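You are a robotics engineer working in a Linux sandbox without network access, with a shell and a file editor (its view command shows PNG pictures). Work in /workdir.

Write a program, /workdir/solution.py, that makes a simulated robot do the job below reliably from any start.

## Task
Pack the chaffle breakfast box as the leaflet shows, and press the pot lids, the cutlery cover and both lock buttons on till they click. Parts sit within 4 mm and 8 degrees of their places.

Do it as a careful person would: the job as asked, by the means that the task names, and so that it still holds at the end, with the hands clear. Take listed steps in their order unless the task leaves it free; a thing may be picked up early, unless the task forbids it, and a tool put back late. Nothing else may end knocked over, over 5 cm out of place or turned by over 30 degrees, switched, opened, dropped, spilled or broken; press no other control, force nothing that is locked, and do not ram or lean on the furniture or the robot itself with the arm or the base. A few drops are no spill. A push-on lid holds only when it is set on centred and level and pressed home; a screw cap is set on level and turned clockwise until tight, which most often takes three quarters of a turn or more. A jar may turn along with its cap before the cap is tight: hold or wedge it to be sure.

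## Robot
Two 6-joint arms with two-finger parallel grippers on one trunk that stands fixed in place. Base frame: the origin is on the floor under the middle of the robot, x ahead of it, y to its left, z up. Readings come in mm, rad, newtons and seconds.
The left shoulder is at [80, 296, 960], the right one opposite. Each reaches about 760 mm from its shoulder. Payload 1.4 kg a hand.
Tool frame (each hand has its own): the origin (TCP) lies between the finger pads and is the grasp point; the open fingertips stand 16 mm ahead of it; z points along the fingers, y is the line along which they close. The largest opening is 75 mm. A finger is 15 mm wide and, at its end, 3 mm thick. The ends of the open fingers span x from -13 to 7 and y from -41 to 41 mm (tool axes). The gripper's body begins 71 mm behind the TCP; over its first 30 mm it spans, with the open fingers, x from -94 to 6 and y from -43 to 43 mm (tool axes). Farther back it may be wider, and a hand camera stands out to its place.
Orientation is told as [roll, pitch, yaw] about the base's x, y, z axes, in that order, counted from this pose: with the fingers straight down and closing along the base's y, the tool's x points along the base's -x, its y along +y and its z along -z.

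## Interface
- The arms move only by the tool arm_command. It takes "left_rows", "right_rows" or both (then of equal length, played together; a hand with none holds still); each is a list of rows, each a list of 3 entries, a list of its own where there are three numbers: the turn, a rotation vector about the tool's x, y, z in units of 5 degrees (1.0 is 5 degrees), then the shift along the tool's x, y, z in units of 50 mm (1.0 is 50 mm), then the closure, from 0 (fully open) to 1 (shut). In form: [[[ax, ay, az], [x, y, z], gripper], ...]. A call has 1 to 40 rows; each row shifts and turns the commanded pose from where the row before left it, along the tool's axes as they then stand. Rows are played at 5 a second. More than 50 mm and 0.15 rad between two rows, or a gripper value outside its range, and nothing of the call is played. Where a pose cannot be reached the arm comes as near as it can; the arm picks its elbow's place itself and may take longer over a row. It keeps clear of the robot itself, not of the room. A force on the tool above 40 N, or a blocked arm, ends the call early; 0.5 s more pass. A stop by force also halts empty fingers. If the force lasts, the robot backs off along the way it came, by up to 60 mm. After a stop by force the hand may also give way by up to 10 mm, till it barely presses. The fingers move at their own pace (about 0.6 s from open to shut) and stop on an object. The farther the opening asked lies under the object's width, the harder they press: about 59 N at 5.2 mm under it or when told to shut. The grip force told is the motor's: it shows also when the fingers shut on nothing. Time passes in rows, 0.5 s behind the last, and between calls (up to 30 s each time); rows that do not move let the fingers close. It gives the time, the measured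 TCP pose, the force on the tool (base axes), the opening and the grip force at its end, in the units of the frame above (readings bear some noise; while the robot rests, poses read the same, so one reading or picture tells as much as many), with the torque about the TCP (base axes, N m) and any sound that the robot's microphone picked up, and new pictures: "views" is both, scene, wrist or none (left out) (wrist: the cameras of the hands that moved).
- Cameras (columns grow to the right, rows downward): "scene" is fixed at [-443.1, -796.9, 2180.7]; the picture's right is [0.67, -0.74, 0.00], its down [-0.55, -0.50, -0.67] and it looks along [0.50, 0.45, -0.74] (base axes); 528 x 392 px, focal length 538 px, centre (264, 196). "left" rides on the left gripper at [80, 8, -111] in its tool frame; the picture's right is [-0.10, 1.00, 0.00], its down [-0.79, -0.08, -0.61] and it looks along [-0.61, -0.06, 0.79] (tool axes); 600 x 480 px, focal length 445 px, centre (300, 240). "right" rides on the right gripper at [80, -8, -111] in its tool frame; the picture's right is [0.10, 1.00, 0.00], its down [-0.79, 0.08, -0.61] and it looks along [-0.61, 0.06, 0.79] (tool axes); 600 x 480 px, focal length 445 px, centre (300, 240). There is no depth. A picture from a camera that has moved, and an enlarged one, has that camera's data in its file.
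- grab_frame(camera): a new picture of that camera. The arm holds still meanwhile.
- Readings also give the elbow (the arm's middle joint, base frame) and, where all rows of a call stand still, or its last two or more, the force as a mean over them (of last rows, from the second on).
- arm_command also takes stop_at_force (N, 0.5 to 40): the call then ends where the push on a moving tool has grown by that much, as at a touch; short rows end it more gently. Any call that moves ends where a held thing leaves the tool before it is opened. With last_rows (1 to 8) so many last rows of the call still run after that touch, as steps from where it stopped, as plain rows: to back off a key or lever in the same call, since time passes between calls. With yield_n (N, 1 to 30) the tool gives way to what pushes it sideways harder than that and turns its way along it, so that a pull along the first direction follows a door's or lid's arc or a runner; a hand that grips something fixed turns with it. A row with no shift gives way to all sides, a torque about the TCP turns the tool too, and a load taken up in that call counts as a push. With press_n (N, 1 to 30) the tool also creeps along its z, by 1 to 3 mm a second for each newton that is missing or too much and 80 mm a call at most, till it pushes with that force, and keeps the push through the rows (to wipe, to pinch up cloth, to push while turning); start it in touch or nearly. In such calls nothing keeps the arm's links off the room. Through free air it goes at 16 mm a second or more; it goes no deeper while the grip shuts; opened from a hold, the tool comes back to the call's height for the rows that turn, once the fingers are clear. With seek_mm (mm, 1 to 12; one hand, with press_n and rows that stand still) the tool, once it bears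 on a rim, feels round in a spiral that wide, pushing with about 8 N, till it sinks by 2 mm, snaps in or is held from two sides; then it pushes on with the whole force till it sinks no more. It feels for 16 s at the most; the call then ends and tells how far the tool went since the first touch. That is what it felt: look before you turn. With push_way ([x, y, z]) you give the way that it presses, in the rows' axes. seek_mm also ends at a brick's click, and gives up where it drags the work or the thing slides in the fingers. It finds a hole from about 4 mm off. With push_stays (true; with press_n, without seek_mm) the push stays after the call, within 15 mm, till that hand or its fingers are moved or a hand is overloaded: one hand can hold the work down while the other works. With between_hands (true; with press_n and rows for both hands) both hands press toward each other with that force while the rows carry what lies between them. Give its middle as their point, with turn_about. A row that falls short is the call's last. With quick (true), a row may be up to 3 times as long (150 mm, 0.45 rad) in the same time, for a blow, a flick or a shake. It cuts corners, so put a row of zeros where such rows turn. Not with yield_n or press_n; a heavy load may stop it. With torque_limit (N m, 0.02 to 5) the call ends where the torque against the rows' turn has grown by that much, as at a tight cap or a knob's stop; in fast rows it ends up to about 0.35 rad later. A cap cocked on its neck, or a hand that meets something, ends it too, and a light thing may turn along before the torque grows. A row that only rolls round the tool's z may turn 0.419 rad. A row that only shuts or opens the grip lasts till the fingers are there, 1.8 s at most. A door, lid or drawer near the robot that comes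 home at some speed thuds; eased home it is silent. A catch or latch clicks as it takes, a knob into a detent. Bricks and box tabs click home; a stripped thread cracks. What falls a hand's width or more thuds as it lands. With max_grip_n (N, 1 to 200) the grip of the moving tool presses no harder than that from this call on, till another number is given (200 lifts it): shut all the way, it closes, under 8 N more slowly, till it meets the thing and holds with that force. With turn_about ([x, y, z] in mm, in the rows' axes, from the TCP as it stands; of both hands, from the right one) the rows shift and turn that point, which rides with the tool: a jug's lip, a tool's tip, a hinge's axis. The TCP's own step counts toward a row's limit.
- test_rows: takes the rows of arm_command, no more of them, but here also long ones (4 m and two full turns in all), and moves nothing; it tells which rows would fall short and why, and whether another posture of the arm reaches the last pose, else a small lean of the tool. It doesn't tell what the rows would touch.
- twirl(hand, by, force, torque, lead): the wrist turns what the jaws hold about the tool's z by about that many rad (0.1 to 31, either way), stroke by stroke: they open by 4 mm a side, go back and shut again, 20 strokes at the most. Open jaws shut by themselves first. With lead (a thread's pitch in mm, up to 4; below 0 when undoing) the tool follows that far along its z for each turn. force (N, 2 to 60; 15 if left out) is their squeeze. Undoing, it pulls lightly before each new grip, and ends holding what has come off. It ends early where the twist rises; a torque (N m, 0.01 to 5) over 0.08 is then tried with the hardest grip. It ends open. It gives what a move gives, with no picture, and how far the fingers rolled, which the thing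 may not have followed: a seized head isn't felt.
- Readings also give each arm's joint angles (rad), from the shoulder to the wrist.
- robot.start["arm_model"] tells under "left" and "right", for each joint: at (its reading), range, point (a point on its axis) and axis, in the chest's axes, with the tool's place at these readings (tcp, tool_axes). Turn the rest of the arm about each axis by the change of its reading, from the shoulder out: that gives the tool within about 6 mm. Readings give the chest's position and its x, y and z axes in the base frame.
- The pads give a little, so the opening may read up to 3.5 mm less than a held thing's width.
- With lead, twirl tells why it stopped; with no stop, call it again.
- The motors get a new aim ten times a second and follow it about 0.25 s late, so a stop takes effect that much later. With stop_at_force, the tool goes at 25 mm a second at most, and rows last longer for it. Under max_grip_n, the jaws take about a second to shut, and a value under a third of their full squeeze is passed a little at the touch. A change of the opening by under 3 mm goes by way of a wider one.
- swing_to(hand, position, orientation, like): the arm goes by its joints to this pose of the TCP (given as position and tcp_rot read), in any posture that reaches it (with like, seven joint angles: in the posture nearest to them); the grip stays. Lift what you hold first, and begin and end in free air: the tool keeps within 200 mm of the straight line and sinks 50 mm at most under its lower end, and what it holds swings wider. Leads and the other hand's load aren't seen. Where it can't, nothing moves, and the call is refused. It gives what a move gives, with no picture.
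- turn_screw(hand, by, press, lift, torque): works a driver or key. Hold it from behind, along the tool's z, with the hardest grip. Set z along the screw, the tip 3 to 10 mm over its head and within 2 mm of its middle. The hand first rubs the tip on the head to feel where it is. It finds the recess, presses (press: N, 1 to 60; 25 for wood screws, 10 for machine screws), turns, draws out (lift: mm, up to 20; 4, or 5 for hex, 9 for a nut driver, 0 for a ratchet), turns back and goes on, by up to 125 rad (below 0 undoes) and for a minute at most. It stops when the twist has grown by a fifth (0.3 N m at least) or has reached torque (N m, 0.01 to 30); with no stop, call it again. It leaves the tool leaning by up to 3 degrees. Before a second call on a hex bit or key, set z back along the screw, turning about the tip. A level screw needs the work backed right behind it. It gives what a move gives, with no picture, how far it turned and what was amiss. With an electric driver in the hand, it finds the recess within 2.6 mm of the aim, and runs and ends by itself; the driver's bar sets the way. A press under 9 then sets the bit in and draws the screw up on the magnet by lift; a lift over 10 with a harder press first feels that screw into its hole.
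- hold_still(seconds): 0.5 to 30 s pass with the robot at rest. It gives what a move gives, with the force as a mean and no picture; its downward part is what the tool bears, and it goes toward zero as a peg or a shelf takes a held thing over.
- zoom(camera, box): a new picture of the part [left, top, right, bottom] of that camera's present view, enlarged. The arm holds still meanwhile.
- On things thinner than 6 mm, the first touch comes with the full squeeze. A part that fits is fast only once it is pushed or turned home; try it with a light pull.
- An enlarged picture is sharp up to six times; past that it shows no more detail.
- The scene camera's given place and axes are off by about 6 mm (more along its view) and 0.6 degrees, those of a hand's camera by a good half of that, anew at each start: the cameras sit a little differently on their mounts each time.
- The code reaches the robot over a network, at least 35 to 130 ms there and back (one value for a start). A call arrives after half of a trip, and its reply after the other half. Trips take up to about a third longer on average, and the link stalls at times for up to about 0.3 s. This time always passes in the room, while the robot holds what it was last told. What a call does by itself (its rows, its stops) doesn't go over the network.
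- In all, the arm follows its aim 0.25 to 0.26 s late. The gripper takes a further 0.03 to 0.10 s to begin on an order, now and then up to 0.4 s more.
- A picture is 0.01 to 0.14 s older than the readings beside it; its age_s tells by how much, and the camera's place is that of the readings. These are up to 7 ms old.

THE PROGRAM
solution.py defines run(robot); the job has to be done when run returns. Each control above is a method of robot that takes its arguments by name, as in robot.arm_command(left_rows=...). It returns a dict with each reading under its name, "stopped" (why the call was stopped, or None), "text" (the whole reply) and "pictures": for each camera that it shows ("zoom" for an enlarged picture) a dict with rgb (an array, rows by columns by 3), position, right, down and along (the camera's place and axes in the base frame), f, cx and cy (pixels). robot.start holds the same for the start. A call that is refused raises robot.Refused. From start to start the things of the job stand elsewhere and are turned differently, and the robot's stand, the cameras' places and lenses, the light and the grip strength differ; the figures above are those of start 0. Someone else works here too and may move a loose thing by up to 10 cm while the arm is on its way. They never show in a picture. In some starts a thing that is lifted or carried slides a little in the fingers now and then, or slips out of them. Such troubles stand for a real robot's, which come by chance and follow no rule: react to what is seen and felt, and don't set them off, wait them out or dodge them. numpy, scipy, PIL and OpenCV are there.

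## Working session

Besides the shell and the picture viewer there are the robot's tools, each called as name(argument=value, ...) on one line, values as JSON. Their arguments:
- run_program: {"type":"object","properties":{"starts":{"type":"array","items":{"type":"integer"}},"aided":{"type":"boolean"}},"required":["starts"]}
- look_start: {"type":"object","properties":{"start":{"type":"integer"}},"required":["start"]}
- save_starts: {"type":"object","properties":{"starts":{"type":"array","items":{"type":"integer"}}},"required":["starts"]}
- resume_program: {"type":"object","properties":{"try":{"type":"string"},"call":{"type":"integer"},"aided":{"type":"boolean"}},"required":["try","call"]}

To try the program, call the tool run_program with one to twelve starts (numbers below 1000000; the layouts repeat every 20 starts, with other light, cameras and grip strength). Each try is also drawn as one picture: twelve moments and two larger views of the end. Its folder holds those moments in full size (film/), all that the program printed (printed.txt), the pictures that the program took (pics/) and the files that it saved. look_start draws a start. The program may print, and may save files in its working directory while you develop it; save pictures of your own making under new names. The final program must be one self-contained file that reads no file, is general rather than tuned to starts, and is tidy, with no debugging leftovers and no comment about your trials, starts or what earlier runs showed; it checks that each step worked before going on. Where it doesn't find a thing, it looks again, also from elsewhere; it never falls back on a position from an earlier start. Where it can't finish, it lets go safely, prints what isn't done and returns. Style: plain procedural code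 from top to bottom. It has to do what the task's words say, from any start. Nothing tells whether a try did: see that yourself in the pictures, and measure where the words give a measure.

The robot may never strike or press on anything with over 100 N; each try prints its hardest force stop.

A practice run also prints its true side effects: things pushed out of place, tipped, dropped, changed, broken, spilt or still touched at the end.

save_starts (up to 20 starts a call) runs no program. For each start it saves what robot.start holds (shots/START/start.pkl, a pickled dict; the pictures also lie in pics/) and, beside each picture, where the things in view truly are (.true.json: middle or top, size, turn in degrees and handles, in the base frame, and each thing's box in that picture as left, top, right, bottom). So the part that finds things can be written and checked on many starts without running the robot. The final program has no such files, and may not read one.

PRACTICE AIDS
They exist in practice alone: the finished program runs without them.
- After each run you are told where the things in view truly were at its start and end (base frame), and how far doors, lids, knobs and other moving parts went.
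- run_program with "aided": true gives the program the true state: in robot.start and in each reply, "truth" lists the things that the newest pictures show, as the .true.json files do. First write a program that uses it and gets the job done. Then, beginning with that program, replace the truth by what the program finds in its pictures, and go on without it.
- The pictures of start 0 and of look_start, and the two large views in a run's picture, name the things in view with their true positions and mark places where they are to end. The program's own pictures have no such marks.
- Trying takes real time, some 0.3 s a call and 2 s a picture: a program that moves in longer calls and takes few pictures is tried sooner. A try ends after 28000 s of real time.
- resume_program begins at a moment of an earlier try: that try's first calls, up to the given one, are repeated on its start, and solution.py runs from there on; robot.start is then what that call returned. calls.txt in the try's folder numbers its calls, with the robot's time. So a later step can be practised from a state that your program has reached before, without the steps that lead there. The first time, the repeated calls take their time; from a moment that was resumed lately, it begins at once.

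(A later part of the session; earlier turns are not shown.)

```bash
cd /workdir; cat src/i_observing.py
```

```text
# ---------------------------------------------------------------- close looks

def follow(part, pose):
    """Gives a part a new pose; what sits on it goes along."""
    for rider in PARTS:
        if rider.get('on') is part:
            follow(rider, pose @ inverse(part['pose']) @ rider['pose'])
    part['pose'] = pose


def update_held():
    for hand, arm in ARMS.items():
        if arm['part']:
            arm['part']['pose'] = tool_pose(hand) @ arm['part']['grasp']


def around(part, distance=200):
    """The solids of the other parts that may hide it."""
    return solids_of(near(centre_of(part), [p for p in PARTS if p is not part and p['pose'] is not None], distance))


def resting(part, mm=2., degrees=2., loose=0.4):
    """The prior for a part that stands on something; loose is how far its height and lean may differ."""
    return prior_at(part['pose'], KINDS[part['kind']]['middle'], np.eye(4), mm, mm, loose, loose / 2, loose / 2, degrees)


def gripped(part, mm=1.5, degrees=1.5):
    """The prior for a part between the fingers."""
    return prior_at(part['pose'], inverse(part['grasp'])[:3, 3], tool_pose(part['hand']), mm, 0.8, mm, 1.2, degrees, 1.2)


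def bearers(base):
    """A part and what it sits on, with their priors, from the bottom up; one that has been packed starts from its seat."""
    if base is None:
        return []
    if base.get('done'):
        follow(base, base['on']['pose'] @ base['seat'])
    spreads = {'box': (1.5, 0.6, 0.2), 'lid': (0.7, 0.4, 0.3)}.get(base['kind'], (1.5, 2))
    return bearers(base.get('on')) + [(base, resting(base, *spreads))]


def fit_part(part, views, prior, reaches=(10, 7, 5, 3, 2, 2), start=None):
    return track(KINDS[part['kind']], part['pose'] if start is None else start, views, prior, reaches, around(part), part['pose'])


def fit_widely(part, views, prior, pose):
    """Fits a part that is expected at a pose, from several starts if the first fit is poor."""
    shape, others = KINDS[part['kind']], around(part)
    best = first = track(shape, pose, views, prior, (10, 7, 5, 3, 2, 2), others)
    for move in np.kron(np.eye(6)[[1, 0, 5]], [[1], [-1]]) * [3 + 0.06 * shape['size'][0], 4, 0, 0, 0, 0.06]:
        if best[2] > 0.68 or first[3] <= 25:
            break
        fit = track(shape, pose @ screw(move), views, prior, (13, 9, 6, 4, 2, 2), others, pose)
        if fit[2] > max(best[2], first[2] + 0.12, 0.5) and fit[3] > 0.6 * first[3]:
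            best = fit
    return best


def observe(views, things):
    """Corrects the poses of parts by what the hands see from where they stand.

    Each part comes with its prior, which holds it to the one before it if it sits on that.
    Returns for each hand what leads from its computed pose to its true one, and for each part
    the share of its outline that was found (1 where too little of it is in sight to tell).
    """
    update_held()
    n, hands, supports, move = 6 * len(things), list(SIDE), [], np.eye(4)
    H = block_diag(np.zeros((n, n)), *[np.linalg.inv(spread_at(tool_pose(h), 0.8, 0.2)) for h in hands])
    g, floor = np.zeros(n + 12), np.linalg.inv(weights(0.15, 0.15, 0.15, 0.1, 0.1, 0.1))
    for k, (part, prior) in enumerate(things):
        local, own, borne = adjoint(inverse(part['pose'])), np.eye(6, n + 12, 6 * k), k > 0 and part.get('on') is things[k - 1][0]
        J = own - local @ adjoint(part['on']['pose']) @ np.eye(6, n + 12, 6 * k - 6) if borne else own
        H, move = H + J.T @ prior @ J, move if borne else np.eye(4)
        pose, _, support, count, evidence = fit_widely(part, views, prior, move @ part['pose'])
        supports.append(support if count > 25 else 1.)
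        if support > 0.35:
            move, offset = pose @ inverse(part['pose']), unscrew(inverse(part['pose']) @ pose)
            for view, information, pull in evidence:
                J = own + sum(sign * local @ np.eye(6, n + 12, n + 6 * hands.index(h)) for h, sign in ((part['hand'], 1), (view['hand'], -1)) if h)
                term = np.linalg.solve(np.eye(6) + information @ floor, np.c_[information, pull + information @ offset])
                H, g = H + J.T @ term[:, :6] @ J, g + J.T @ term[:, 6]
    steps = np.linalg.solve(H, g).reshape(-1, 6)
    for (part, _), pose in zip(things, [part['pose'] @ screw(step) for (part, _), step in zip(things, steps)]):
        follow(part, pose)
        if part['hand']:
            part['grasp'] = inverse(tool_pose(part['hand'])) @ pose
    tools = {h: tool_pose(h) for h in hands}
    return {h: tools[h] @ screw(adjoint(inverse(tools[h])) @ step) @ inverse(tools[h]) for h, step in zip(hands, steps[-2:])}, supports


def riders(part):
    return [other for other in PARTS if other.get('on') is part and other['pose'] is not None]


def with_riders(part):
    """The shape of a part together with all that sits on it."""
    shape = dict(KINDS[part['kind']])
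    for rider in riders(part):
        M, more = inverse(part['pose']) @ rider['pose'], with_riders(rider)
        shape.update(outlines=shape['outlines'] + [(apply(M, corners), colour) for corners, colour in more['outlines']],
                     solids=shape['solids'] + moved(M, more['solids']), colour=shape['colour'] + '+' + more['colour'],
                     **{key: np.vstack([shape[key], apply(M, more[key])]) for key in ('hull', 'cloud')})
    return shape


def lowest(part):
    return lowest(part['on']) if part.get('on') else part


def find_again(part, views, reach=20):
    """Finds a part that has been pushed by about so far, with what sits on it; tells whether it did."""
    shape, middle = with_riders(part), centre_of(part)
    others = solids_of([p for p in near(middle, standing([part]), 200) if lowest(p) is not part and lowest(part) is not p])
    x, y, yaw = (RANDOM.normal(size=(50 * reach, 3)) * [reach, reach, 0.35] * RANDOM.choice([0.3, 1], (50 * reach, 3))).T
    poses = shift(middle[0] + x, middle[1] + y, middle[2]) @ about(2, yaw) @ shift(*-middle) @ part['pose']
    spread = adjoint(inverse(part['pose']) @ shift(*middle))[:, [0, 1, 5]] * [5, 5, 0.07]
    hunted = hunt(shape, poses, views, [hunting_maps(view, shape, others) for view in views], spread, rounds=4)[0]
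    fits = []
    for pose in [*hunted[:12:4], *poses[np.argsort(np.hypot(x, y) + 60 * abs(yaw))[:600:50]]]:
        prior = prior_at(pose, shape['middle'], np.eye(4), 12, 12, 0.5, 0.5, 0.5, 12)
        fits.append(track(shape, pose, views, prior, (18, 12, 8, 5, 3, 2, 2), others))
        if fits[-1][2] > 0.7 and fits[-1][3] > 40:
            break
    pose, _, support, count, _ = max(fits, key=lambda fit: fit[2] * min(fit[3], 40))
    if support > 0.55 and count > 25:
        follow(part, pose)
    return support > 0.55 and count > 25


def find_in_hand(part, views, enough=0.7):
    """Whether a part is seen between the fingers; finds it there if it has slid or turned."""
    update_held()
    shape, tool = KINDS[part['kind']], tool_pose(part['hand'])
    loose = prior_at(part['pose'], inverse(part['grasp'])[:3, 3], tool, 12, 1.2, 12, 2, 20, 2)
    unmoved, best = fit_part(part, views, gripped(part)), fit_part(part, views, loose, (16, 12, 8, 5, 3, 2, 2))
    if max(unmoved[2], best[2]) < enough:
        moves = RANDOM.normal(size=(1200, 6)) * [9, 0.5, 9, 0.02, 0.3, 0.02] * RANDOM.choice([0.4, 1, 2], (1200, 1))
        starts, spread = tool @ screw(moves) @ part['grasp'], adjoint(inverse(part['grasp'])) * [4, 0.5, 4, 0.02, 0.1, 0.02]
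        hunted = hunt(shape, starts, views, [hunting_maps(view, shape) for view in views], spread)[0]
        for start in [*hunted[:9:3], *starts[abs(moves[:, 4]) < 0.25][:10 * len(views)]]:
            best = max(best, fit_part(part, views, loose, (16, 12, 8, 5, 3, 2, 2), start), key=lambda fit: fit[2] * min(fit[3], 40))
            if best[2] > enough + 0.05:
                break
    if best[2] > max(unmoved[2] + (0.04 if len(views) > 1 else 0.2), 0.48):
        part['grasp'] = inverse(tool) @ best[0]
    return max(unmoved[2], best[2]) > 0.48


def watch(hand, points, busy, hiding):
    """A picture of points from beside the other arm, which takes the given joint angles meanwhile; none if it cannot be had."""
    maps, other, middle = relief(), OTHER[hand], points.mean(0)
    q = np.vstack([true_joints(hand), camera_choices(hand, middle, (200, 450), maps)])
    for angles in busy:
        q = q[arm_gap(hand, q, angles) > 38]
    if not len(q):
        return []
    seen, rays = in_sight(hand, q, points)
    across = norm(np.cross(unit(rays.mean(1)), unit(middle - (tool_pose(other) @ mount(other))[:3, 3])))
    sideways = abs(unit(rays.mean(1)) @ tool_pose(other)[:3, 1])
    marks = 0.7 * across + 0.5 * sideways - norm(rays.mean(1)) / 400 - 0.15 * effort(hand, q) + 0.2 * (effort(hand, q) == 0)
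    some = np.argsort(-marks - 3 * seen.mean(1) + RANDOM.normal(size=len(q)) * 0.3 * (effort(hand, q) > 0))[:60]
    solids = hiding + arm_solids(other, links(other, true_joints(other)), ARMS[other]['opening'])
    shown = [(seen[k] & ~hidden(points, points[0] - rays[k, 0], solids)).mean() for k in some]
    q = q[some[np.argsort(-marks[some] - 3 * np.array(shown))]]
    if effort(hand, q[0]) == 0:
        return [take(hand)]
    try:
        return [look_from(hand, q, maps)]
    except Setback:
        return []


def table_corners():
    return [f(np.argwhere(WORLD['table']), 0) + ORIGIN for f in (np.min, np.max)]


def look_ahead(hand, part, tool, maps):
    """A picture of a part, not too flat, from a pose that differs no more than need be from that of a tool."""
    moves = RANDOM.normal(size=(900, 6)) * [40, 40, 25, 0.25, 0.25, 0.25] * np.linspace(0, 1.8, 900)[:, None]
    turns = screw(moves * [0, 0, 0, 1, 1, 1])
    q = solve_joints(hand, shift(*(tool[:3, 3] + moves[:, :3]).T) @ turns @ shift(*-tool[:3, 3]) @ tool)
    good = np.flatnonzero(joint_room(hand, q) > 0.004)
    good = good[(headroom(hand, q[good], maps) > 3.9) & (body_gap(hand, q[good]) > 0)]
    if not len(good):
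        return take(hand)
    seen, rays = in_sight(hand, q[good], apply(part['pose'], KINDS[part['kind']]['cloud']))
    marks = np.minimum(seen.mean(1), 0.75) + 1.5 * np.minimum(-unit(rays.mean(1))[:, 2], 0.45) - norm(moves[good] / [400, 400, 400, 2.5, 2.5, 2.5])
    return look_from(hand, q[good[np.argsort(-marks)]], maps)


def over_box(point, margin=0):
    return (abs(apply(inverse(WORLD['box']['pose']), [point])[0, :2]) < np.array([111, 83]) + margin).all()


def find_anyhow(name, views, low, high):
    """The pose of a part that may lean or lie on other things, in a list that is empty if it is not found."""
    shape, others = KINDS[name], standing()
    maps = [hunting_maps(view, shape, solids_of([p for p in others if KINDS[p['kind']]['colour'] == shape['colour']])) for view in views]
    points, shown, seen = RANDOM.uniform([*low, TABLE + 5], [*high, TABLE + 100], (80000, 3)), 0, 1
    for view, (colour, free) in zip(views, maps):
        u = pixels(view, apply(inverse(view['pose']), points)) + 1
        shown, seen = shown + lookup(free, u) * lookup(colour, u), seen + lookup(free, u)
    points = points[np.argsort(-shown / seen)[:int(shape['size'][0] * 3)]]
    points = points[RANDOM.integers(len(points), size=6000)] + RANDOM.normal(size=(6000, 3)) * 0.08 * shape['size'][0] * [1, 1, 0.3]
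    leans = RANDOM.normal(size=(6000, 6)) * [0, 0, 0, 1, 1, 0] * RANDOM.choice([0.1, 0.6], (6000, 1))
    poses = screw(leans) @ about(2, RANDOM.uniform(0, 2 * np.pi, 6000)) @ shape['rests'][RANDOM.integers(len(shape['rests']), size=6000)]
    poses = shift(*(points - apply(poses, [shape['middle']])[:, 0]).T) @ poses
    spread, fits = adjoint(shift(*shape['middle'])) * [6, 6, 6, 0.15, 0.15, 0.15], []
    for some in np.split(poses, 6):
        pose = hunt(shape, some, views, maps, spread, 7, 8)[0][0]
        middle = apply(pose, [shape['middle']])[0]
        prior = prior_at(pose, shape['middle'], np.eye(4), 10, 10, 10, 12, 12, 12)
        pose, _, support, count, _ = track(shape, pose, best_views(views, middle), prior, (14, 10, 7, 5, 3, 2, 2), solids_of(near(middle, others)))
        if support > 0.5 and count > 30 and not clashes(shape, pose, others):
            fits.append((support + np.mean([overlap(view, m, shape, pose[None])[0] for view, m in zip(views, maps)]), pose))
    return [pose for mark, pose in sorted(fits, key=lambda fit: -fit[0])[:1] if mark > 0.62]


def surroundings(part):
    return [np.clip(centre_of(part)[:2] + way, *table_corners()) for way in (-140, 140)]


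def look_for_bearer(part):
    """Finds a part that bears others, and tells of those whether they are still on it."""
    for _ in range(3):
        views = best_views(survey(*surroundings(part), 3), centre_of(part), 4)
        if views and (find_again(part, views, 15) or find_again(part, views, 70) or fit_part(part, views, resting(part))[2] > 0.5):
            for rider in [rider for rider in riders(part) if not rider.get('done')]:
                rider['lost'] = observe(views, bearers(part) + [(rider, resting(rider, 3, 3, 1))])[1][-1] < 0.55
            return
    if part['kind'] != 'stand':
        raise Setback(f'the {part["kind"]} is not to be seen')


def look_for(part):
    """Finds a part that is not where it was: first nearby, then all over the table."""
    name, stretches = part['kind'], [(*table_corners(), 2)] * 2
    if name in ('box', 'stand') or riders(part):
        return look_for_bearer(part)
    for low, high, times in stretches if part['pose'] is None else [(*surroundings(part), 3)] + stretches:
        part['pose'], views = None, survey(low, high, times)
        found = [pose for pose in find(name, views, low - 40, high + 40) if not over_box(pose[:3, 3])]
        for pose in found or find_anyhow(name, views, low - 40, high + 40):
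            part.update(pose=pose, found=True)
            stands = [p for p in near(centre_of(part), standing(), 70) if p['kind'] == 'stand' and 'divider' in name and pose[2, 2] > 0.9]
            part['on'] = WORLD['box'] if over_box(centre_of(part)) else stands[0] if stands else None
            return None
    raise Setback(f'the {name} is not to be seen')
```

```bash
cd /workdir; sed -n 95,229p src/c_arm.py; cat src/d_space.py
```

```text
    room = np.minimum(read - LOW, HIGH - read).min(-1)
    return np.nan_to_num(np.minimum(room, q[..., 2] - LOW[2]), nan=-1.)


def nominal_mount(hand):
    s = SIDE[hand]
    along = unit(np.array([-0.6064, -0.0591 * s, 0.793]))
    down = unit(np.cross(along, [-0.097 * s, 0.9953, 0]))
    M = shift(80.4, 7.8 * s, -111)
    M[:3, :3] = np.c_[np.cross(down, along), down, along]
    return M


def mount(hand):
    return nominal_mount(hand) @ screw(ARMS[hand]['errors'][:6])


def finger_corners(side, rows):
    return np.array([(x, side * y, z) for z, x0, x1, thick in rows for x in (x0, x1) for y in (0, thick)])


FINGER_SOLIDS = {s: [solid(finger_corners(s, rows), 1.5) for rows in (FINGER[:3], FINGER[2:])] for s in (1, -1)}
BODY = [block(-94, 6, -44, 44, -101, -71), block(-74, -14, -30, 30, -200, -101)]
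CAMERA = [block(74, 102, -22, 22, -134, -106), block(-14, 76, -6, 6, -130, -112)]
BODY_SOLIDS = [solid(corners, 4) for corners in (block(-94, 6, -62, 62, -101, -62), BODY[1])]
CAMERA_SOLIDS = [solid(corners, 4) for corners in CAMERA]
LINK_SOLIDS = {1: solid(block(-35, 35, -35, 35, -30, 294)), 2: solid(block(-30, 275, -35, 35, -20, 90)),
               3: solid(block(-35, 35, -35, 35, -100, 30))}


def arm_solids(hand, frames, opening, camera=True):
    parts = BODY_SOLIDS + (CAMERA_SOLIDS if camera else [])
    for s in (1, -1):
        parts = parts + moved(shift(y=s * opening / 2), FINGER_SOLIDS[s])
    return moved(frames[6], parts) + [moved(frames[k], [body])[0] for k, body in LINK_SOLIDS.items() if camera]


def read(reply):
    """Takes over the readings of a reply, and counts the clicks that were heard."""
    WORLD['heard'] += bool(re.search(r'heard:.*(click|snap)', reply.get('text', '')))
    for hand, arm in ARMS.items():
        if hand + '_position' in reply:
            M = shift(*reply[hand + '_position'])
            M[:3, :3] = Rotation.from_euler('xyz', reply[hand + '_tcp_rot']).as_matrix()
            q = solve_joints(hand, arm['skew'] @ M @ about(1, np.pi), 0.9999)
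            arm['slack'] = np.clip(arm['slack'] + (q - arm.get('q', q)) / BACKLASH, -1, 1)
            arm.update(q=q, opening=reply[hand + '_opening'], force=np.array(reply[hand + '_wrist_force']))
    return reply


def resync(hand):
    """Sets the commanded pose to the one that is read, so that it is known again."""
    arm, robot = ARMS[hand], WORLD['robot']
    arm['aim'] = arm['q'].copy()
    M = inverse(arm['skew']) @ links(hand, arm['aim'])[6] @ about(1, np.pi)
    try:
        read(robot.swing_to(hand=hand, position=M[:3, 3].tolist(),
                            orientation=Rotation.from_matrix(M[:3, :3]).as_euler('xyz').tolist()))
    except robot.Refused:
        pass


def send(hand, path=(), rest=0, **options):
    """Plays commanded joint angles, one set a row, and then some rows at rest."""
    arm = ARMS[hand]
    path = [arm['aim']] + list(path)
    path = np.array(path + [path[-1]] * rest)
    tools = links(hand, path)[6]
    steps = unscrew(inverse(tools[:-1]) @ tools[1:])
    rows = [[(v[3:] / (5 * DEG)).round(6).tolist(), (v[:3] / 50).round(6).tolist(), arm['closure']] for v in steps]
    for first in range(0, len(rows), 40):
        try:
            reply = read(WORLD['robot'].arm_command(**{hand + '_rows': rows[first:first + 40]}, **options))
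        except WORLD['robot'].Refused as refusal:
            raise Setback(f'the {hand} arm refused a move') from refusal
        arm['aim'] = path[min(first + 40, len(rows))]
        if reply['stopped'] or 'out of reach' in reply['text']:
            resync(hand)
            raise Setback(f'the {hand} arm stopped: {reply["stopped"] or "out of reach"}')
    return reply


def in_rows(hand, corners, pace, gently=False):
    """Cuts a path through joint angles into rows, at a share of the greatest speed; gently eases in and out."""
    dense = np.vstack([np.linspace(a, b, 25)[1:] for a, b in zip(corners, corners[1:])])
    dense = np.vstack([corners[0], dense])
    tools = links(hand, dense)[6]
    steps = unscrew(inverse(tools[:-1]) @ tools[1:])
    cost = np.max([norm(steps[:, :3]) / 48, norm(steps[:, 3:]) / 0.143, abs(np.diff(dense, axis=0)).max(1) / 0.25], 0)
    done = np.r_[0, np.cumsum(cost + 1e-9)] / pace
    marks = np.linspace(0, done[-1], int(done[-1]) + 2)[1:]
    if gently:
        marks = np.convolve(np.r_[0, 0, marks, done[-1], done[-1]], np.ones(3) / 3, 'valid')
    return np.array([np.interp(marks, done, column) for column in dense.T]).T


def grip(hand, opening, force=200):
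    """Opens or shuts the fingers. A thing that turns between them may end the call early, so it is repeated."""
    ARMS[hand]['closure'] = float(np.clip(1 - opening / FULL_OPENING, 0, 1))
    try:
        send(hand, rest=1, max_grip_n=force)
    except Setback:
        send(hand, rest=1, max_grip_n=force)


def straight(hand, start, goal, pieces=6):
    """True joint angles along the straight way between two tool poses."""
    step = unscrew(inverse(start) @ goal)
    return solve_joints(hand, start @ screw(np.linspace(0, 1, pieces + 1)[:, None] * step))


def slide(hand, goal, speed=60., rest=0):
    """Moves the tool straight to a pose (speed in mm/s), with each joint led by its friction."""
    arm = ARMS[hand]
    way = straight(hand, tool_pose(hand), goal)
    if joint_room(hand, way[1:]).min() < -0.03:
        raise Setback(f'the {hand} arm cannot go straight there')
    way = way + np.linspace(arm['q'] - way[0], read_joints(hand, way[-1]) - way[-1], len(way))
    rows = in_rows(hand, way, min(speed / 240, 0.8))
    lead = STICTION * np.tanh(np.diff(rows, axis=0, prepend=way[:1]) / (0.15 * DEG))
    rows = np.clip(rows + lead + arm['sag'], LOW - [0, 0, 0.06, 0, 0, 0], HIGH)
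    send(hand, np.vstack([in_rows(hand, [arm['aim'], rows[0]], 1.), rows[1:]]), rest)
    return lead[-1]


def settle(hand, goal, tolerance=0.7, tries=5, speed=60., point=(0, 0, 0)):
    """Slides to a pose and repeats it, asking a little less each time, until a point that rides with the tool reads there."""
    arm = ARMS[hand]
    for done in range(tries):
        lead = slide(hand, goal, speed)
        arm['sag'] = np.clip(0.6 * arm['sag'] + 0.4 * (arm['aim'] - lead - arm['q']), -1.5 * DEG, 1.5 * DEG)
        miss = (apply(tool_pose(hand), [point]) - apply(goal, [point]))[0]
        if norm(miss * [1, 1, 0.6]) < tolerance * (1 + 0.04 * done ** 2):
            break
    return miss

# ---------------------------------------------------------------- free space

TABLE = 740.
ORIGIN = np.array([100., -1000.])
MAP_SIZE = (900, 1800)
MARGINS = (1, 2, 4, 7, 12)
PARTS = []


def cells(points):
    ij = (points[..., :2] - ORIGIN).astype(np.int32)
    return np.clip(ij[..., 0], 0, MAP_SIZE[0] - 1), np.clip(ij[..., 1], 0, MAP_SIZE[1] - 1)


def stamp(heights, solids):
    """Raises a height map to the tops of solids."""
    for planes, corners in solids:
        i, j = cells(np.array([corners.min(0) - 10, corners.max(0) + 10]))
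        x, y = np.ogrid[i[0]:i[1] + 1, j[0]:j[1] + 1]
        a, b, c, d = planes.T[:, :, None, None].astype(np.float32)
        c = np.where(abs(c) < 1e-4, np.float32(1e-4), c)
        z = -(a * (x + ORIGIN[0] + 0.5).astype(np.float32) + (b * (y + ORIGIN[1] + 0.5) + d).astype(np.float32)) / c
        up = c[:, 0, 0] > 0
        top = z[up].min(0)
        window = heights[i[0]:i[1] + 1, j[0]:j[1] + 1]
        np.maximum(window, np.where(top > z[~up].max(0), top, 0), out=window)


def standing(without=()):
    return [p for p in PARTS if p['pose'] is not None and not p['hand'] and not any(p is w for w in without)]


def relief(without=(), extra=()):
    """Height maps of all that stands on the table, one for each margin that may be kept from it."""
    things = np.zeros(MAP_SIZE, np.float32)
    for part in standing(without):
        stamp(things, moved(part['pose'], KINDS[part['kind']]['solids']))
    stamp(things, extra)
    return [cv2.dilate(np.maximum(things + 0.5 * m, WORLD['fixtures']), np.ones((2 * m + 1, 2 * m + 1), np.uint8))
            for m in MARGINS]


def finger_cloud():
    """Points on both shut fingers, and the side that each belongs to."""
    points = []
    for z in np.r_[16:-20:-4, -20:-72:-6]:
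        x0, x1, thick = (np.interp(-z, -FINGER[:, 0], FINGER[:, k]) for k in (1, 2, 3))
        xs = np.linspace(x0, x1, 4 if z == 16 else 3)
        points += [(x, s * y, z, s) for s in (1, -1) for x in xs for y in (0, thick)]
    return np.array(points)


def block_cloud(corners, spacing):
    low, high = corners.min(0), corners.max(0)
    points = np.array(list(itertools.product(*(np.linspace(a, b, int((b - a) / spacing) + 2) for a, b in zip(low, high)))))
    return points[((points == low) | (points == high)).sum(1) > 1]


FINGER_CLOUD = finger_cloud()
BODY_CLOUD = np.vstack([block_cloud(corners, 16) for corners in BODY + CAMERA])


def fingers(opening):
    return FINGER_CLOUD[:, :3] + FINGER_CLOUD[:, 3:] * [0, opening / 2, 0]


def over_cells(tools, points, openings=0.):
    """For points that ride with tools, their heights and their cells in the flattened map. A fourth column tells the finger."""
    rows = np.concatenate([tools[:, :3, :3], tools[:, :3, 1:2] * np.reshape(openings, (-1, 1, 1)) / 2, tools[:, :3, 3:]], -1)
    rows[:, :2, 4] -= ORIGIN
    columns = np.c_[points, np.zeros((len(points), 4 - points.shape[1])), np.ones(len(points))].astype(np.float32)
    x, y, z = (rows[:, k].astype(np.float32) @ columns.T for k in range(3))
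    return z, x.astype(np.int32) * MAP_SIZE[1] + y.astype(np.int32)


def above(tools, points, heights):
    z, cell = over_cells(tools, points)
    return (z - heights.take(cell, mode='clip')).min(1)


def clearance(tools, openings, maps):
    """For each tool pose, how many of the margins the hand keeps; 0 where it collides."""
    level = np.zeros(len(tools), int)
    for first in range(0, len(tools), 1000):
        some = np.arange(first, min(first + 1000, len(tools)))
        z, cell = over_cells(tools[some], FINGER_CLOUD, openings[some])
        for heights in maps:
            free = (z > heights.take(cell, mode='clip')).all(1)
            if heights is maps[0]:
                free[free] = above(tools[some[free]], BODY_CLOUD, maps[3]) > 4
            some, z, cell = some[free], z[free], cell[free]
            level[some] += 1
    return level


ARM_BALLS = np.array([(1, 0, 0, z, 48) for z in (0, 90, 180, 264)] + [(2, x, 0, 57, 52) for x in (60, 120, 185, 252)]
                     + [(3, 60, 0, -72, 44), (4, 0, 0, 0, 42),
                        (6, -44, 0, -125, 36), (6, -44, 30, -78, 52), (6, -44, -30, -78, 52),
                        (6, -22, 25, -30, 36), (6, -22, -25, -30, 36), (6, 0, 25, 0, 22), (6, 0, -25, 0, 22),
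                        (6, 86, 0, -120, 26), (6, 35, 0, -120, 26)], float)


def balls(hand, q):
    F = links(hand, q)
    return np.stack([apply(F[int(b[0])], [b[1:4]])[..., 0, :] for b in ARM_BALLS], -2)


def body_gap(hand, q):
    """How far the hand is from where it would meet its own upper arm, the arms' plate or the trunk."""
    centres = balls(hand, q)[..., 9:, :]
    along = apply(inverse(links(hand, q)[1]), centres)
    gaps = [norm(along - np.clip(along, 0, [0, 0, 264])) - 50,
            norm(np.maximum(centres[..., ::2] - [150, 890], 0)) - 8,
            norm(np.maximum(abs(centres[..., :2]) - [90, 130], 0))]
    return (np.min(gaps, 0) - ARM_BALLS[9:, 4]).min(-1)


def carried(hand):
    """The corners of the part in the hand, in the tool frame."""
    part = ARMS[hand]['part']
    return apply(part['grasp'], KINDS[part['kind']]['cloud']) if part else np.zeros((0, 3))


def arm_gap(hand, q, other_q=None):
    """The distance between the arms, with what they hold, for each set of joint angles."""
    clouds = []
    for h, angles in ((hand, q), (OTHER[hand], true_joints(OTHER[hand]) if other_q is None else other_q)):
        load = carried(h)
        load = load[::len(load) // 24 + 1]
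        clouds.append((np.concatenate([balls(h, angles), apply(links(h, angles)[6], load)], -2),
                       np.r_[ARM_BALLS[:, 4], np.full(len(load), 15.)]))
    (a, ra), (b, rb) = clouds
    return (norm(a[..., :, None, :] - b[..., None, :, :]) - ra[:, None] - rb).min((-1, -2))


def headroom(hand, q, maps):
    """How far the arm and its load stay above the things on the table."""
    cloud = np.vstack([BODY_CLOUD, fingers(ARMS[hand]['opening']), carried(hand)])
    wrist = balls(hand, q)[:, 6:10] - [0, 0, 40]
    return np.minimum(above(links(hand, q)[6], cloud, maps[-1]), (wrist[..., 2] - maps[-1][cells(wrist)]).min(1))


def raised(hand, q, height):
    """Joint angles with the tool lifted, and drawn back where it would be out of reach."""
    tool = links(hand, q)[6]
    inward = unit(shoulder(hand)[:2] - tool[:2, 3])
    for back in (0, 10, 25, 50, 90):
        new = solve_joints(hand, shift(*(inward * back), height) @ tool)
        new[3] = min(new[3], HIGH[3] - 0.02 + ARMS[hand]['errors'][9])
        if joint_room(hand, new) > 0:
            return new
    return q


def home(hand):
    s = SIDE[hand]
    return solve_joints(hand, shift(290, 440 * s, 950) @ about(2, 0.55 * s) @ about(1, np.pi - 0.1))


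def route(hand, goal, maps):
    """A way for the joints that passes over everything, or None. An open pot is kept level."""
    start, part = true_joints(hand), ARMS[hand]['part']
    full = bool(part) and KINDS[part['kind']].get('full', False)

    def gaps(q):
        lean = np.arccos(np.clip((links(hand, q)[6] @ part['grasp'])[:, 2, 2], -1, 1)).max() / DEG if full else 0
        return np.array([headroom(hand, q, maps).min(), arm_gap(hand, q).min(), body_gap(hand, q).min(), 12 - lean])
    least = np.minimum([10, 25, 0, 0], gaps(np.array([start, goal])) - [1, 4, 1, 3])
    ways = [[start, goal]]
    for height in (25, 55, 90, 140):
        a, b = raised(hand, start, height), raised(hand, goal, height)
        ways += [[start, b, goal], [start, a, goal], [start, a, b, goal]]
    a, b = solve_joints(hand, links(hand, np.array([start, goal]))[6] @ shift(z=-70))
    ways += [way for way in ([start, b, goal], [start, a, goal], [start, a, b, goal]) if joint_room(hand, np.array(way[1:-1])).min() > 0]
    back = start + (home(hand) - start) * [1, 0, 0, 0, 0, 0]
    ways += [[start, via, raised(hand, goal, 70), goal] for via in (back, (start + home(hand)) / 2)]
    ways += [[start, raised(hand, start, 70), home(hand), raised(hand, goal, 70), goal]]
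    for direct, way in itertools.product((True, False) if full else (False, True), ways):
        if direct:
            tools = links(hand, way)[6]
            way = np.vstack([start] + [straight(hand, a, b)[1:] for a, b in zip(tools, tools[1:])])
            if joint_room(hand, way[1:]).min() < -0.01 or abs(np.diff(way, axis=0)).max() > 1:
                continue
        if (gaps(in_rows(hand, way, 0.3)) >= least).all():
            return list(way)
    return None


def travel(hand, goal, maps=None, rest=0):
    """Brings an arm to true joint angles through free air; the other arm makes way if need be."""
    maps, other, loaded = maps or relief(), OTHER[hand], bool(ARMS[hand]['part'])
    may_yield = norm(true_joints(other) - home(other)) > 0.1 and norm(goal - home(hand)) > 0 and not ARMS[other]['part']
    way = None if may_yield and arm_gap(hand, goal) < 30 else route(hand, goal, maps)
    if way is None and may_yield:
        travel(other, home(other), maps)
        way = route(hand, goal, maps)
    if way is None:
        raise Setback(f'no free way for the {hand} arm')
    way = [ARMS[hand]['aim']] + [read_joints(hand, q) + ARMS[hand]['sag'] for q in way[1:]]
    send(hand, in_rows(hand, np.clip(way, LOW - [0, 0, 0.06, 0, 0, 0], HIGH), 0.7 if loaded else 1., loaded), rest)
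```

```bash
cd /workdir; cat dev/drv.py dev/ed.py; cat src/f_looking.py
```

```text
"""development driver: logging, checkpoints, debug pictures"""
import sys; sys.path.insert(0,'/workdir/dev')
from u import *
import resource, core, u, functools, traceback, glob, zlib, json, re
START=os.getcwd().split('start')[-1]; CALLS=[0]; DEPTH=[0]
def L(*a):
    with open('log.txt','a') as f: print('%6.1f c%d p%d'%(WORLD.get('t') or 0,CALLS[0],len(u.LOG)),' '*DEPTH[0]+' '.join(x if isinstance(x,str) else '%.2f'%x if isinstance(x,float) else str(x) for x in a),file=f)
class Counting:
    def __init__(s,r): s.r=r; s.start=r.start; s.Refused=r.Refused
    def __getattr__(s,n):
        f=getattr(s.r,n)
        def g(**k):
            CALLS[0]+=1
            try: r=f(**k)
            except s.Refused as e: L('REFUSED',n,str(e)[:300]); raise
            tx=r.get('text','')
            extra=[l for l in tx.split('\n') if l.strip() and not re.match(r'(stops so far|t:|left_|right_|\w+ joints allow|chest|picture|truth|\s*(left|right|zoom|scene):)',l)]
            if extra and n not in('grab_frame','zoom','swing_to'): L('TEXT',' | '.join(extra)[:400], *(['q']+[str(r[h+'_joint angles']) for h in SIDE if h+'_rows' in k] if 'reach' in tx else []))
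            if 'truth' in r and r['truth']: WORLD['truth']=r['truth']
            return r
        return g
def wrap(name,pre=None,post=None):
    f=getattr(core,name)
    @functools.wraps(f)
    def g(*a,**k):
        if pre: L(name,*pre(*a,**k)); DEPTH[0]+=1
        try: r=f(*a,**k)
        finally: DEPTH[0]-=bool(pre)
        if post:
            o=post(r,*a,**k)
            if o is not None: L(name+' ->',*o)
        return r
    setattr(core,name,g)
def sd(M): v=unscrew(M); return str(np.r_[v[:3],v[3:]/DEG].round(1))
def tdesc(t): return 'lean%.0f roll%.0f'%(np.degrees(np.arccos(-t[2,2])),np.degrees(np.arcsin(abs(t[2,1]))))
def snap(views,parts,tag):
    ims=[draw(v,[(KINDS[p['kind']],p['pose'],(255,0,255) if k==len(parts)-1 else (0,255,255)) for k,p in enumerate(parts)]) for v in views]
    os.makedirs('dbg',exist_ok=True)
    for v,im in zip(views,ims): cv2.imwrite('dbg/%03d.jpg'%v.get('n',0),im[...,::-1],[cv2.IMWRITE_JPEG_QUALITY,88])
def true_rel(part):
    T=WORLD.get('truth') or []; b=[t for t in T if t['name']=='breakfast box']; box=WORLD['box']['pose']
    c=[t for t in T if NAMES.get(t['name'],t['name'])==part['kind']]
    if not b or not c: return ''
    B=shift(*b[0]['centre'][:2],740)@about(2,b[0]['yaw']*DEG); mine=apply(inverse(box),[centre_of(part)])[0]
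    e=min((apply(inverse(B),[t['centre']])[0]-mine for t in c),key=norm); return 'truth-mine '+str(e.round(1))
def hooks():
    record()
    oo=core.observe
    def observe(views,things):
        core.update_held(); b=[p['pose'].copy() for p,_ in things]; r=oo(views,things)
        L('observe',*['%s s%.2f d%s'%(p['kind'],s,sd(inverse(B)@p['pose'])) for (p,_),s,B in zip(things,r[1],b)],'warp',*[sd(inverse(tool_pose(v['hand']))@r[0][v['hand']]@tool_pose(v['hand'])) for v in views[-1:]],true_rel(things[-1][0]))
        snap(views,[p for p,_ in things],'o'); return r
    core.observe=observe
    sh=core.find_in_hand
    def still_held(part,views,*a):
        g=part['grasp'].copy(); r=sh(part,views,*a); core.update_held(); snap(views,[part],'h')
        if not r or abs(g-part['grasp']).max()>0: L('in_hand',r,'slid',sd(part['grasp']@inverse(g)))
        return r
    core.find_in_hand=still_held
    wrap('grab',lambda h,p,g:(h,p['kind'],centre_of(p).round(),'mark',float(g['mark'][0]),'which',g['which'][0],'span %.0f'%g['span'][0],'' if g['sound'][0] else 'UNSOUND',tdesc(p['pose']@g['tool'][0]),'at',g['grip'][0][:3,3].round(),'slant',str((unscrew(g['tool'][0]@inverse(g['grip'][0]))[3:]/DEG).round())),lambda r,h,p,g:('opening',ARMS[h]['opening']))
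    wrap('set_down',lambda p,t,w,b=None:(p['hand'],p['kind'],t['poses'](w)[0][:3,3].round(),'drop',float(t['drop'](w)[0]),tdesc(t['poses'](w)[0]@inverse(p['grasp']))))
    wrap('hand_over',lambda p,plan:(p['hand'],p['kind'],plan['pose'][:3,3].round(),plan['taken']['grip'][0][:3,3].round(),'mark',float(plan['mark'])))
    wrap('look_for',lambda p:(p['kind'],),lambda r,p:(centre_of(p).round(),p['pose'][2,:3].round(2)))
    wrap('find_box',lambda:(),lambda r:(WORLD['box']['pose'][:3,3].round(),))
    wrap('recover',lambda t:SETBACKS.__setitem__(0,SETBACKS[0]+1) or ('!!!',str(t) if isinstance(t,Setback) else ''.join(traceback.format_exception(t))[-900:],[a['opening'] for a in ARMS.values()]))
    wrap('press_home',lambda p:(p['kind'],),lambda r,p:(r,)); wrap('find_anyhow',None,lambda r,n,*a:(n,[(p[:3,3].round(),p[2,:3].round(2)) for p in r]))
    wrap('let_go',None,lambda r,h,s:(ARMS[h]['opening'],) if s==3 else None)
    ol=core.look_from
    def look_from(*a):
        if WORLD['t']>LIMIT[0]: raise TimeUp()
        return ol(*a)
    core.look_from=look_from
    wrap('lower',None,lambda r,h,g,hs,*a:(np.round(hs,1),'left',float(r),'F',ARMS[h]['force'].round(),'xy',(tool_pose(h)-g)[:2,3].round(1)))
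    wrap('settle',None,lambda r,h,g,tol=0.7,*a,**k:(r.round(1),) if norm(r)>tol*1.4 else None)
    wrap('drag',lambda h,t,l,p:(l['kind'],sd(inverse(l['pose'])@p),tdesc(t)),lambda r,h,t,l,p:(centre_of(l).round(),)); wrap('press',lambda h,g,p,n:(h,),lambda r,h,g,p,n:(WORLD['heard']-n,(apply(tool_pose(h),[p])-apply(g,[p]))[0].round(1)))
    wrap('find_again',None,lambda r,p,v,*a:(p['kind'],r,centre_of(p).round(),float(heading(p['pose'])/DEG)))
    os_=core.send
    def send(hand,*a,**k):
        q0=ARMS[hand]['q'].copy(); a0=ARMS[hand]['aim'].copy(); r=os_(hand,*a,**k)
        with open('sends.pkl','ab') as f: pickle.dump((hand,q0,a0,ARMS[hand]['aim'],ARMS[hand]['q'],ARMS[hand]['force'],sys._getframe(1).f_code.co_name,sys._getframe(2).f_code.co_name,ARMS[hand]['part'] and ARMS[hand]['part']['kind']),f)
        return r
    core.send=send
    wrap('way_down',None,lambda r,*a:(float(top_mark(r)),))
    wrap('box_goal',None,lambda r:(WORLD['box']['pose'][:2,3].round(),r[0][:2,3].round(),[p['kind'] for p in r[1]]))
    wrap('seat_error',None,lambda r,p,s:(p['kind'],r[0].round(1),float(r[1])))
def checkpoint(step):
    WORLD['step']=step; core.read(WORLD['robot'].hold_still(seconds=0.5))
    b=zlib.compress(pickle.dumps((ARMS,{k:v for k,v in WORLD.items() if k!='robot'},PARTS,SIGHTINGS,SPOTS,CALLS[0])),1)
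    open('/workdir/ck/%s_%.1f.ck'%(START,WORLD['t']),'wb').write(b); L('=== CHECKPOINT step',step,'call',CALLS[0],'cpu %.0f'%time.process_time(),'rss',resource.getrusage(0).ru_maxrss//1024,time.strftime('%H:%M'))
def restore(name):
    a,w,p,s,sp,c=pickle.loads(zlib.decompress(open(name,'rb').read())); ARMS.clear(); ARMS.update(a); WORLD.update(w); PARTS[:]=p; SIGHTINGS[:]=s; SPOTS[:]=sp; CALLS[0]=c
def setup(robot):
    hooks(); robot=Counting(robot); t=robot.start['t']
    if t>1:
        restore(min(glob.glob('/workdir/ck/%s_*.ck'%START),key=lambda f:abs(float(f.split('_')[-1][:-3])-t))); WORLD['robot']=robot; core.read(robot.start)
    return robot
class TimeUp(Exception): pass
def prepare(robot):
    robot=setup(robot); core.print=lambda *a:None
    if robot.start['t']<1:
        core.begin(robot); WORLD['tag']='cal'; core.make_ready(); WORLD['tag']='work'; checkpoint(0)
        d='/workdir/states/start%d'%(int(START)%20); os.makedirs(d,exist_ok=True); save_state(d+'/state.pkl')
def main(robot,steps=range(20),limit=1400):
    k=-1; failed=[]; LIMIT[0]=limit
    try:
        prepare(robot)
        for k in [k for k in steps if k>=WORLD['step']]:
            L('##### STEP',k,STEPS[k][0])
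            try: core.persist(core.do_step,*STEPS[k],tries=TRIES[0])
            except TROUBLES as e:
                L('GIVING UP STEP',k,str(e)); failed.append((k,str(e))); core.make_safe()
                if k in(0,10,11,14): break
                bad=[p for p in PARTS if p['kind']==STEPS[k][0] and not p.get('done')]
                bad=max(bad,key=lambda p:(p['pose'] is None,bool(p.get('lost')),p['pose'] is not None and norm(centre_of(p)-shoulder('left')))); bad.update(done=True,lost=False)
                if bad['pose'] is None: PARTS[:]=[p for p in PARTS if p is not bad]
            checkpoint(k+1)
        core.make_safe(); print('ended, setbacks',SETBACKS[0],'failed',failed)
    except TimeUp: L('TIME UP',k); print('time up at',k,failed)
    except Exception: L(traceback.format_exc()[-1500:]); print('FAILED',k)
TRIES=[6]; SETBACKS=[0]; LIMIT=[1e9]
import re
def sub(f,a,b,n=1):
    p='/workdir/src/'+f+('' if f.endswith('.py') else '.py'); s=open(p).read()
    assert s.count(a)>=1,(f,a[:60]); assert n==0 or s.count(a)==n,(f,a[:60],s.count(a))
    open(p,'w').write(s.replace(a,b))
def put(f,name,text):
    """replace a top-level function (text may hold several, or be empty)"""
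    p='/workdir/src/'+f+('' if f.endswith('.py') else '.py'); s=open(p).read()
    m=re.search(r'^def %s\(.*?(?=^\S|\Z)'%name,s,re.S|re.M) if False else re.search(r'^def %s\([^\n]*\n(?:(?:[ \t][^\n]*)?\n)*'%name,s+'\n',re.M)
    assert m,(f,name)
    tail=s[m.end():]; new=s[:m.start()]+(text.strip('\n')+'\n\n\n' if text.strip() else '')+tail
    open(p,'w').write(new.rstrip('\n')+'\n')

# ---------------------------------------------------------------- choosing where to look from

FOCAL = 445.


def camera_choices(hand, targets, distances, maps, count=1500):
    """Joint angles from which the hand's camera has one of the targets in the free part of its picture."""
    targets = np.reshape(targets, (-1, 3))
    targets = targets[RANDOM.integers(len(targets), size=count)]
    toward = np.arctan2(targets[:, 1] - 300 * SIDE[hand], targets[:, 0] - 60)
    yaw, lean, roll, column, row, distance = RANDOM.uniform([-1, -0.35, -1.7, 230, 80, distances[0]],
                                                            [1, 0.9, 1.7, 370, 190, distances[1]], (count, 6)).T
    tools = about(2, toward + yaw) @ about(1, -lean) @ about(2, roll) @ about(1, np.pi)
    spot = apply(mount(hand), unit(np.c_[column - 300, row - 240, np.full(count, FOCAL)]) * distance[:, None])
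    tools[:, :3, 3] = targets - (tools[:, :3, :3] @ spot[..., None])[..., 0]
    q = solve_joints(hand, tools)
    q = q[(joint_room(hand, q) > 0.06) & (q[:, 2] > 0.7) & (tools[:, 0, 3] > 190)]
    return q[(headroom(hand, q, maps) > 22) & (body_gap(hand, q) > 5)]


def planned_view(hand, q):
    """The view that the camera would have, without a picture."""
    frames = links(hand, q)
    return dict(hand=hand, pose=frames[6] @ mount(hand), f=FOCAL, centre=np.array([299.5, 239.5]), codes=np.empty((480, 600), bool),
                robot=arm_solids(hand, frames, ARMS[hand]['opening'], False))


def in_sight(hand, q, points):
    """Which points lie in the picture beside the fingers, and the rays to them, for each set of joint angles."""
    view = planned_view(hand, home(hand))
    free = np.pad(cv2.erode(1 - paint(view, view['robot']), np.ones((15, 15)))[8:-8, 8:-8], 8)
    cameras = links(hand, q)[6] @ mount(hand)
    u = np.clip(pixels(view, apply(inverse(cameras), points)), 0, [599, 479]).astype(int)
    return free[u[..., 1], u[..., 0]] > 0, points - cameras[:, None, :3, 3]


def effort(hand, q):
    return abs(q - true_joints(hand)).max(-1)


def look_from(hand, choices, maps):
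    """A picture from the first of the choices that the arm can get to."""
    for q in choices[:6]:
        try:
            travel(hand, q, maps, rest=1)
            return take(hand)
        except Setback:
            pass
    raise Setback(f'the {hand} camera has no place to look from')


def note_box(view, fit, elsewhere):
    if elsewhere:
        SPOTS.append(fit[0])
    note_sightings(view, {len(SPOTS) - 1: fit})
    calibrate()
    WORLD['box']['pose'] = SPOTS[-1]


def find_box():
    """Looks over the table with either hand until the box is seen."""
    maps = relief()
    for y in (-50, -300, 200, -50, -450, 350) * 3:
        hand = 'left' if y + RANDOM.uniform(-150, 150) > 0 else 'right'
        q = camera_choices(hand, (520, y, TABLE), (400, 520), maps)
        around = block(440, 640, y - 200, y + 200, TABLE, TABLE + 60)
        seen, rays = in_sight(hand, q, np.vstack([around, (around + around.mean(0)) / 2]))
        view = look_from(hand, q[np.argsort(-seen.mean(1) + unit(rays)[..., 2].mean(1))], maps)
        fit = search_box(view)
        if fit and fit[2] > 0.58 and fit[3] > 300:
            return note_box(view, fit, True)
    raise Setback('the box is not to be seen')


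def calibrate_arm(hand, wanted=9):
    """Sights the box from postures that differ as much as may be."""
    maps, box, done = relief(), WORLD['box'], [home(hand)]
    for _ in range(2 * wanted):
        if sum(s[0] == hand for s in SIGHTINGS) >= wanted:
            return
        corners = apply(box['pose'], KINDS['box']['hull'])
        q = camera_choices(hand, corners.mean(0), (270, 560), maps, 2500)
        seen, rays = in_sight(hand, q, corners)
        sight = seen.mean(1) * (unit(rays)[..., 2].mean(1) < -0.5)
        q = q[sight >= min(0.85, np.sort(sight)[-20:][0])]
        novelty = norm((q[:, None] - done) * [1.5, 1, 0.7, 1, 1.3, 0.8]).min(1)
        view = look_from(hand, q[np.argsort(0.25 * effort(hand, q) - novelty)], maps)
        done.append(true_joints(hand))
        fit = track(KINDS['box'], box['pose'], alone(view), weights(10, 10, 10, 2, 2, 2), (12, 8, 6, 4, 3, 2, 2))
        if fit[2] < 0.58:
            fit = search_box(view, box['pose'])
        if fit[2] < 0.55:
            fit = search_box(view) or fit
        if fit[2] > 0.55 and fit[3] > 200:
            note_box(view, fit, norm(fit[0][:3, 3] - box['pose'][:3, 3]) > (15 if sum(s[0] == hand for s in SIGHTINGS) > 3 else 70))


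def survey(low, high, times=2):
    """Pictures that show each spot of a stretch of the table so many times."""
    maps, views = relief(), []
    x, y = np.meshgrid(np.arange(low[0], high[0], 30), np.arange(low[1], high[1], 30))
    spots = np.c_[x.ravel(), y.ravel(), np.full(x.size, TABLE + 15)]
    need = np.full(len(spots), float(times))
    for hand in SIDE:
        own = spots[:, 1] * SIDE[hand] > -150
        q = camera_choices(hand, spots[own], (330, 500), maps, 2500) if own.any() else []
        if not len(q):
            continue
        seen, rays = in_sight(hand, q, spots)
        seen = seen * np.clip((620 - norm(rays)) / 120, 0, 1) * np.clip((-unit(rays)[..., 2] - 0.42) / 0.2, 0, 1)
        share = np.where((spots[:, 1] * SIDE[hand] > -40) | (hand == 'right'), 1, 0.1)
        while len(views) < 24:
            gain = np.minimum(seen, need) @ share
            if gain.max() < min(22, 0.12 * len(spots)):
                break
            views.append(look_from(hand, q[np.argsort(-gain / (1 + 0.15 * effort(hand, q)))], maps))
            alike = norm(q - true_joints(hand))
            need = np.maximum(need - seen[alike.argmin()], 0)
            seen[alike < 0.5] = 0
    return views


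def begin(robot):
    """Sets up what is known before anything has been seen, and brings both arms home."""
    for known in (ARMS, WORLD, PARTS, SIGHTINGS, SPOTS):
        known.clear()
    for hand in SIDE:
        ARMS[hand] = dict(slack=np.zeros(6), casts=[], sag=np.zeros(6), closure=0., part=None)
        set_errors(hand, ERROR_MEANS.copy())
    x = ORIGIN[0] + np.arange(MAP_SIZE[0], dtype=np.float32)
    unknown = np.tile(TABLE + np.clip(100 + 2 * (x[:, None] - 620), 100, 300), MAP_SIZE[1])
    WORLD.update(robot=robot, heard=0, box=dict(kind='box', pose=None, hand=None), fixtures=unknown.astype(np.float32))
    PARTS.append(WORLD['box'])
    read(robot.start)
    for hand in SIDE:
        resync(hand)
    for hand in SIDE:
        travel(hand, home(hand))
```

```bash
cd /workdir; cat /tmp/i1.py; grep -n "def track" -A48 src/e_vision.py; grep -n "def prior_at" -A8 src/*.py; grep -n "^def near" -A6 src/g_finding.py;  grep -n "^def best_views" -A10 src/*.py
```

```text
import sys; sys.path.insert(0,'/workdir/dev')
import drv; from drv import *
ims=[]
for run,ck,idx in (('022_start23','23_690.1',(124,125,126)),('022_start31','31_423.9',(79,80,81,82)),('022_start27','27_434.4',(81,82,83))):
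    restore('/workdir/ck/%s.ck'%ck)
    for h,a in ARMS.items(): set_errors(h,a['errors'])
    E=entries('/workdir/runs/'+run); views=[view_of(E[i]) for i in idx]
    box=WORLD['box']; ice=[p for p in PARTS if p['kind']=='ice pack'][0]
    ice.update(pose=box['pose']@STEPS[5][2],on=box)
    observe(views[:2],bearers(box))
    shape=KINDS['ice pack']; res=[]
    for dz in (0,7,14):
      for pit in (-0.2,0,0.2):
        st=ice['pose']@shift(z=dz+26)@about(1,pit)@shift(z=-26)
        pr=prior_at(st,shape['middle'],np.eye(4),4,4,8,8,8,3)
        f=track(shape,st,views,pr,(10,7,5,3,2,2),around(ice))
        res.append((f[2],f[3],f[0]))
    for s,c,p in sorted(res,key=lambda r:-r[0])[:3]:
        M=shift(z=-26.5)@inverse(ice['pose'])@p@shift(z=26.5); print(run,'%.2f'%s,c,sd(M))
    p=max(res,key=lambda r:r[0])[2]
    for v in views[:3]: ims.append(draw(v,[(shape,p)]))
cv2.imwrite('/tmp/m.png',np.vstack([np.hstack([cv2.resize(i,(480,384)) for i in ims[k:k+3]]) for k in (0,3,6)])[...,::-1])
157:def track(shape, pose, views, prior, reaches=(8, 5, 3, 2, 2), blockers=(), centre=None):
158-    """Fits a part's outlines to the edges in the views. The prior holds it near the centre pose.
159-
160-    Each view may be off by its own slop. Returns the pose, the information that the pictures give about it,
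161-    the share of the outline that lies on edges, the number of points that were to be seen,
162-    and for each view by itself its information and its pull on the pose.
163-    """
164-    centre = pose if centre is None else centre
165-    apart = np.zeros((len(views), 6))
166-    for turn, reach in enumerate(reaches):
167-        if turn % 3 == 0:
168-            sets = [outline(view, pose @ screw(v), shape, list(blockers)) for view, v in zip(views, apart)]
169-        local, found = adjoint(inverse(pose)), []
170-        for k, (view, points) in enumerate(zip(views, sets)):
171-            if len(points) > 3:
172-                u, J = linearised(view, pose @ screw(apart[k]), points)
173-                found.append((k, J, *edges(view, u, points, reach), local @ view['slop'] @ local.T))
174-        if not found:
175-            return pose, np.zeros((6, 6)), 0., 0, []
176-        offset, before, step = unscrew(inverse(centre) @ pose), apart.copy(), np.zeros(6)
177-        for width in (0.7, 0.35, 0.25, 0.25):
178-            terms, evidence = [], []
179-            for k, J, way, weight, slop in found:
180-                w = weight / (1 + ((way - J @ (step + apart[k] - before[k])) / (reach * width)) ** 2) / (0.6 * reach) ** 2
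181-                H = J.T @ (J * w[:, None])
182-                evidence.append((views[k], H, J.T @ (w * way) + H @ before[k]))
183-                terms.append(np.linalg.solve(np.eye(6) + H @ slop, np.c_[H, evidence[-1][2]]))
184-            information, pull = np.sum(terms, 0)[:, :6], np.sum(terms, 0)[:, 6]
185-            step = np.linalg.solve(information + prior, pull - prior @ offset)
186-            for (k, *_, slop), term in zip(found, terms):
187-                apart[k] = slop @ (term[:, 6] - term[:, :6] @ step)
188-        pose = pose @ screw(step)
189-    fits = np.concatenate([weight * (abs(way - J @ (step + apart[k] - before[k])) < 1.2) for k, J, way, weight, _ in found])
190-    return pose, information, fits.mean(), len(fits), [(view, H, pull - H @ step) for view, H, pull in evidence]
191-
192-
193-COMPASS = np.float32([np.cos(np.arange(20) * np.pi / 10), np.sin(np.arange(20) * np.pi / 10)])
194-
195-
196-def overlap(view, maps, shape, poses):
197-    """How well a part at each pose fills a patch of its colour and ends where that ends."""
198-    colour, seen = maps
199-    X = apply(inverse(view['pose']) @ poses, shape['hull'])
200-    u = pixels(view, X).astype(np.float32)
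201-    each = np.arange(len(u))[:, None]
202-    corners = u[each, (u @ COMPASS).argmax(1)]
203-    sides = np.roll(corners, -1, 1) - corners
204-    length = norm(sides) + 1e-6
205-    done = np.cumsum(length, 1)
src/g_finding.py:79:def prior_at(pose, point, frame, *sigmas):
src/g_finding.py-80-    """A prior for a pose, with spreads along the axes of a frame and turns about a point of the part."""
src/g_finding.py-81-    axes = frame.copy()
src/g_finding.py-82-    axes[:3, 3] = apply(pose, [point])[0]
src/g_finding.py-83-    change = adjoint(inverse(axes) @ pose)
src/g_finding.py-84-    return change.T @ weights(*sigmas) @ change
src/g_finding.py-85-
src/g_finding.py-86-
src/g_finding.py-87-def dropped(shape, pose, others):
66:def near(point, others, distance=260):
67-    return [p for p in others if norm(centre_of(p) - point) < distance]
68-
69-
70-def at_rest(shape, pose):
71-    """The nearest pose in which the part rests on the table."""
72-    poses = (pose @ shape['alike'])[:, None] @ inverse(shape['rests'])
src/g_finding.py:53:def best_views(views, point, count=5):
src/g_finding.py-54-    """The nearest views that show a point."""
src/g_finding.py-55-    around = point + 12 * directions(-1, 1)
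src/g_finding.py-56-    shown = [v for v in views if sees(v, around).mean() > 0.6]
src/g_finding.py-57-    return sorted(shown, key=lambda v: norm(v['pose'][:3, 3] - point))[:count]
src/g_finding.py-58-
src/g_finding.py-59-
src/g_finding.py-60-def in_front(view, point, others):
src/g_finding.py-61-    """The solids of the parts that may hide a point."""
src/g_finding.py-62-    eye = view['pose'][:3, 3]
src/g_finding.py-63-    return solids_of([p for p in others if norm((centre_of(p) - eye)[:2]) < norm((point - eye)[:2]) and centre_of(p)[2] > TABLE + 13])
```

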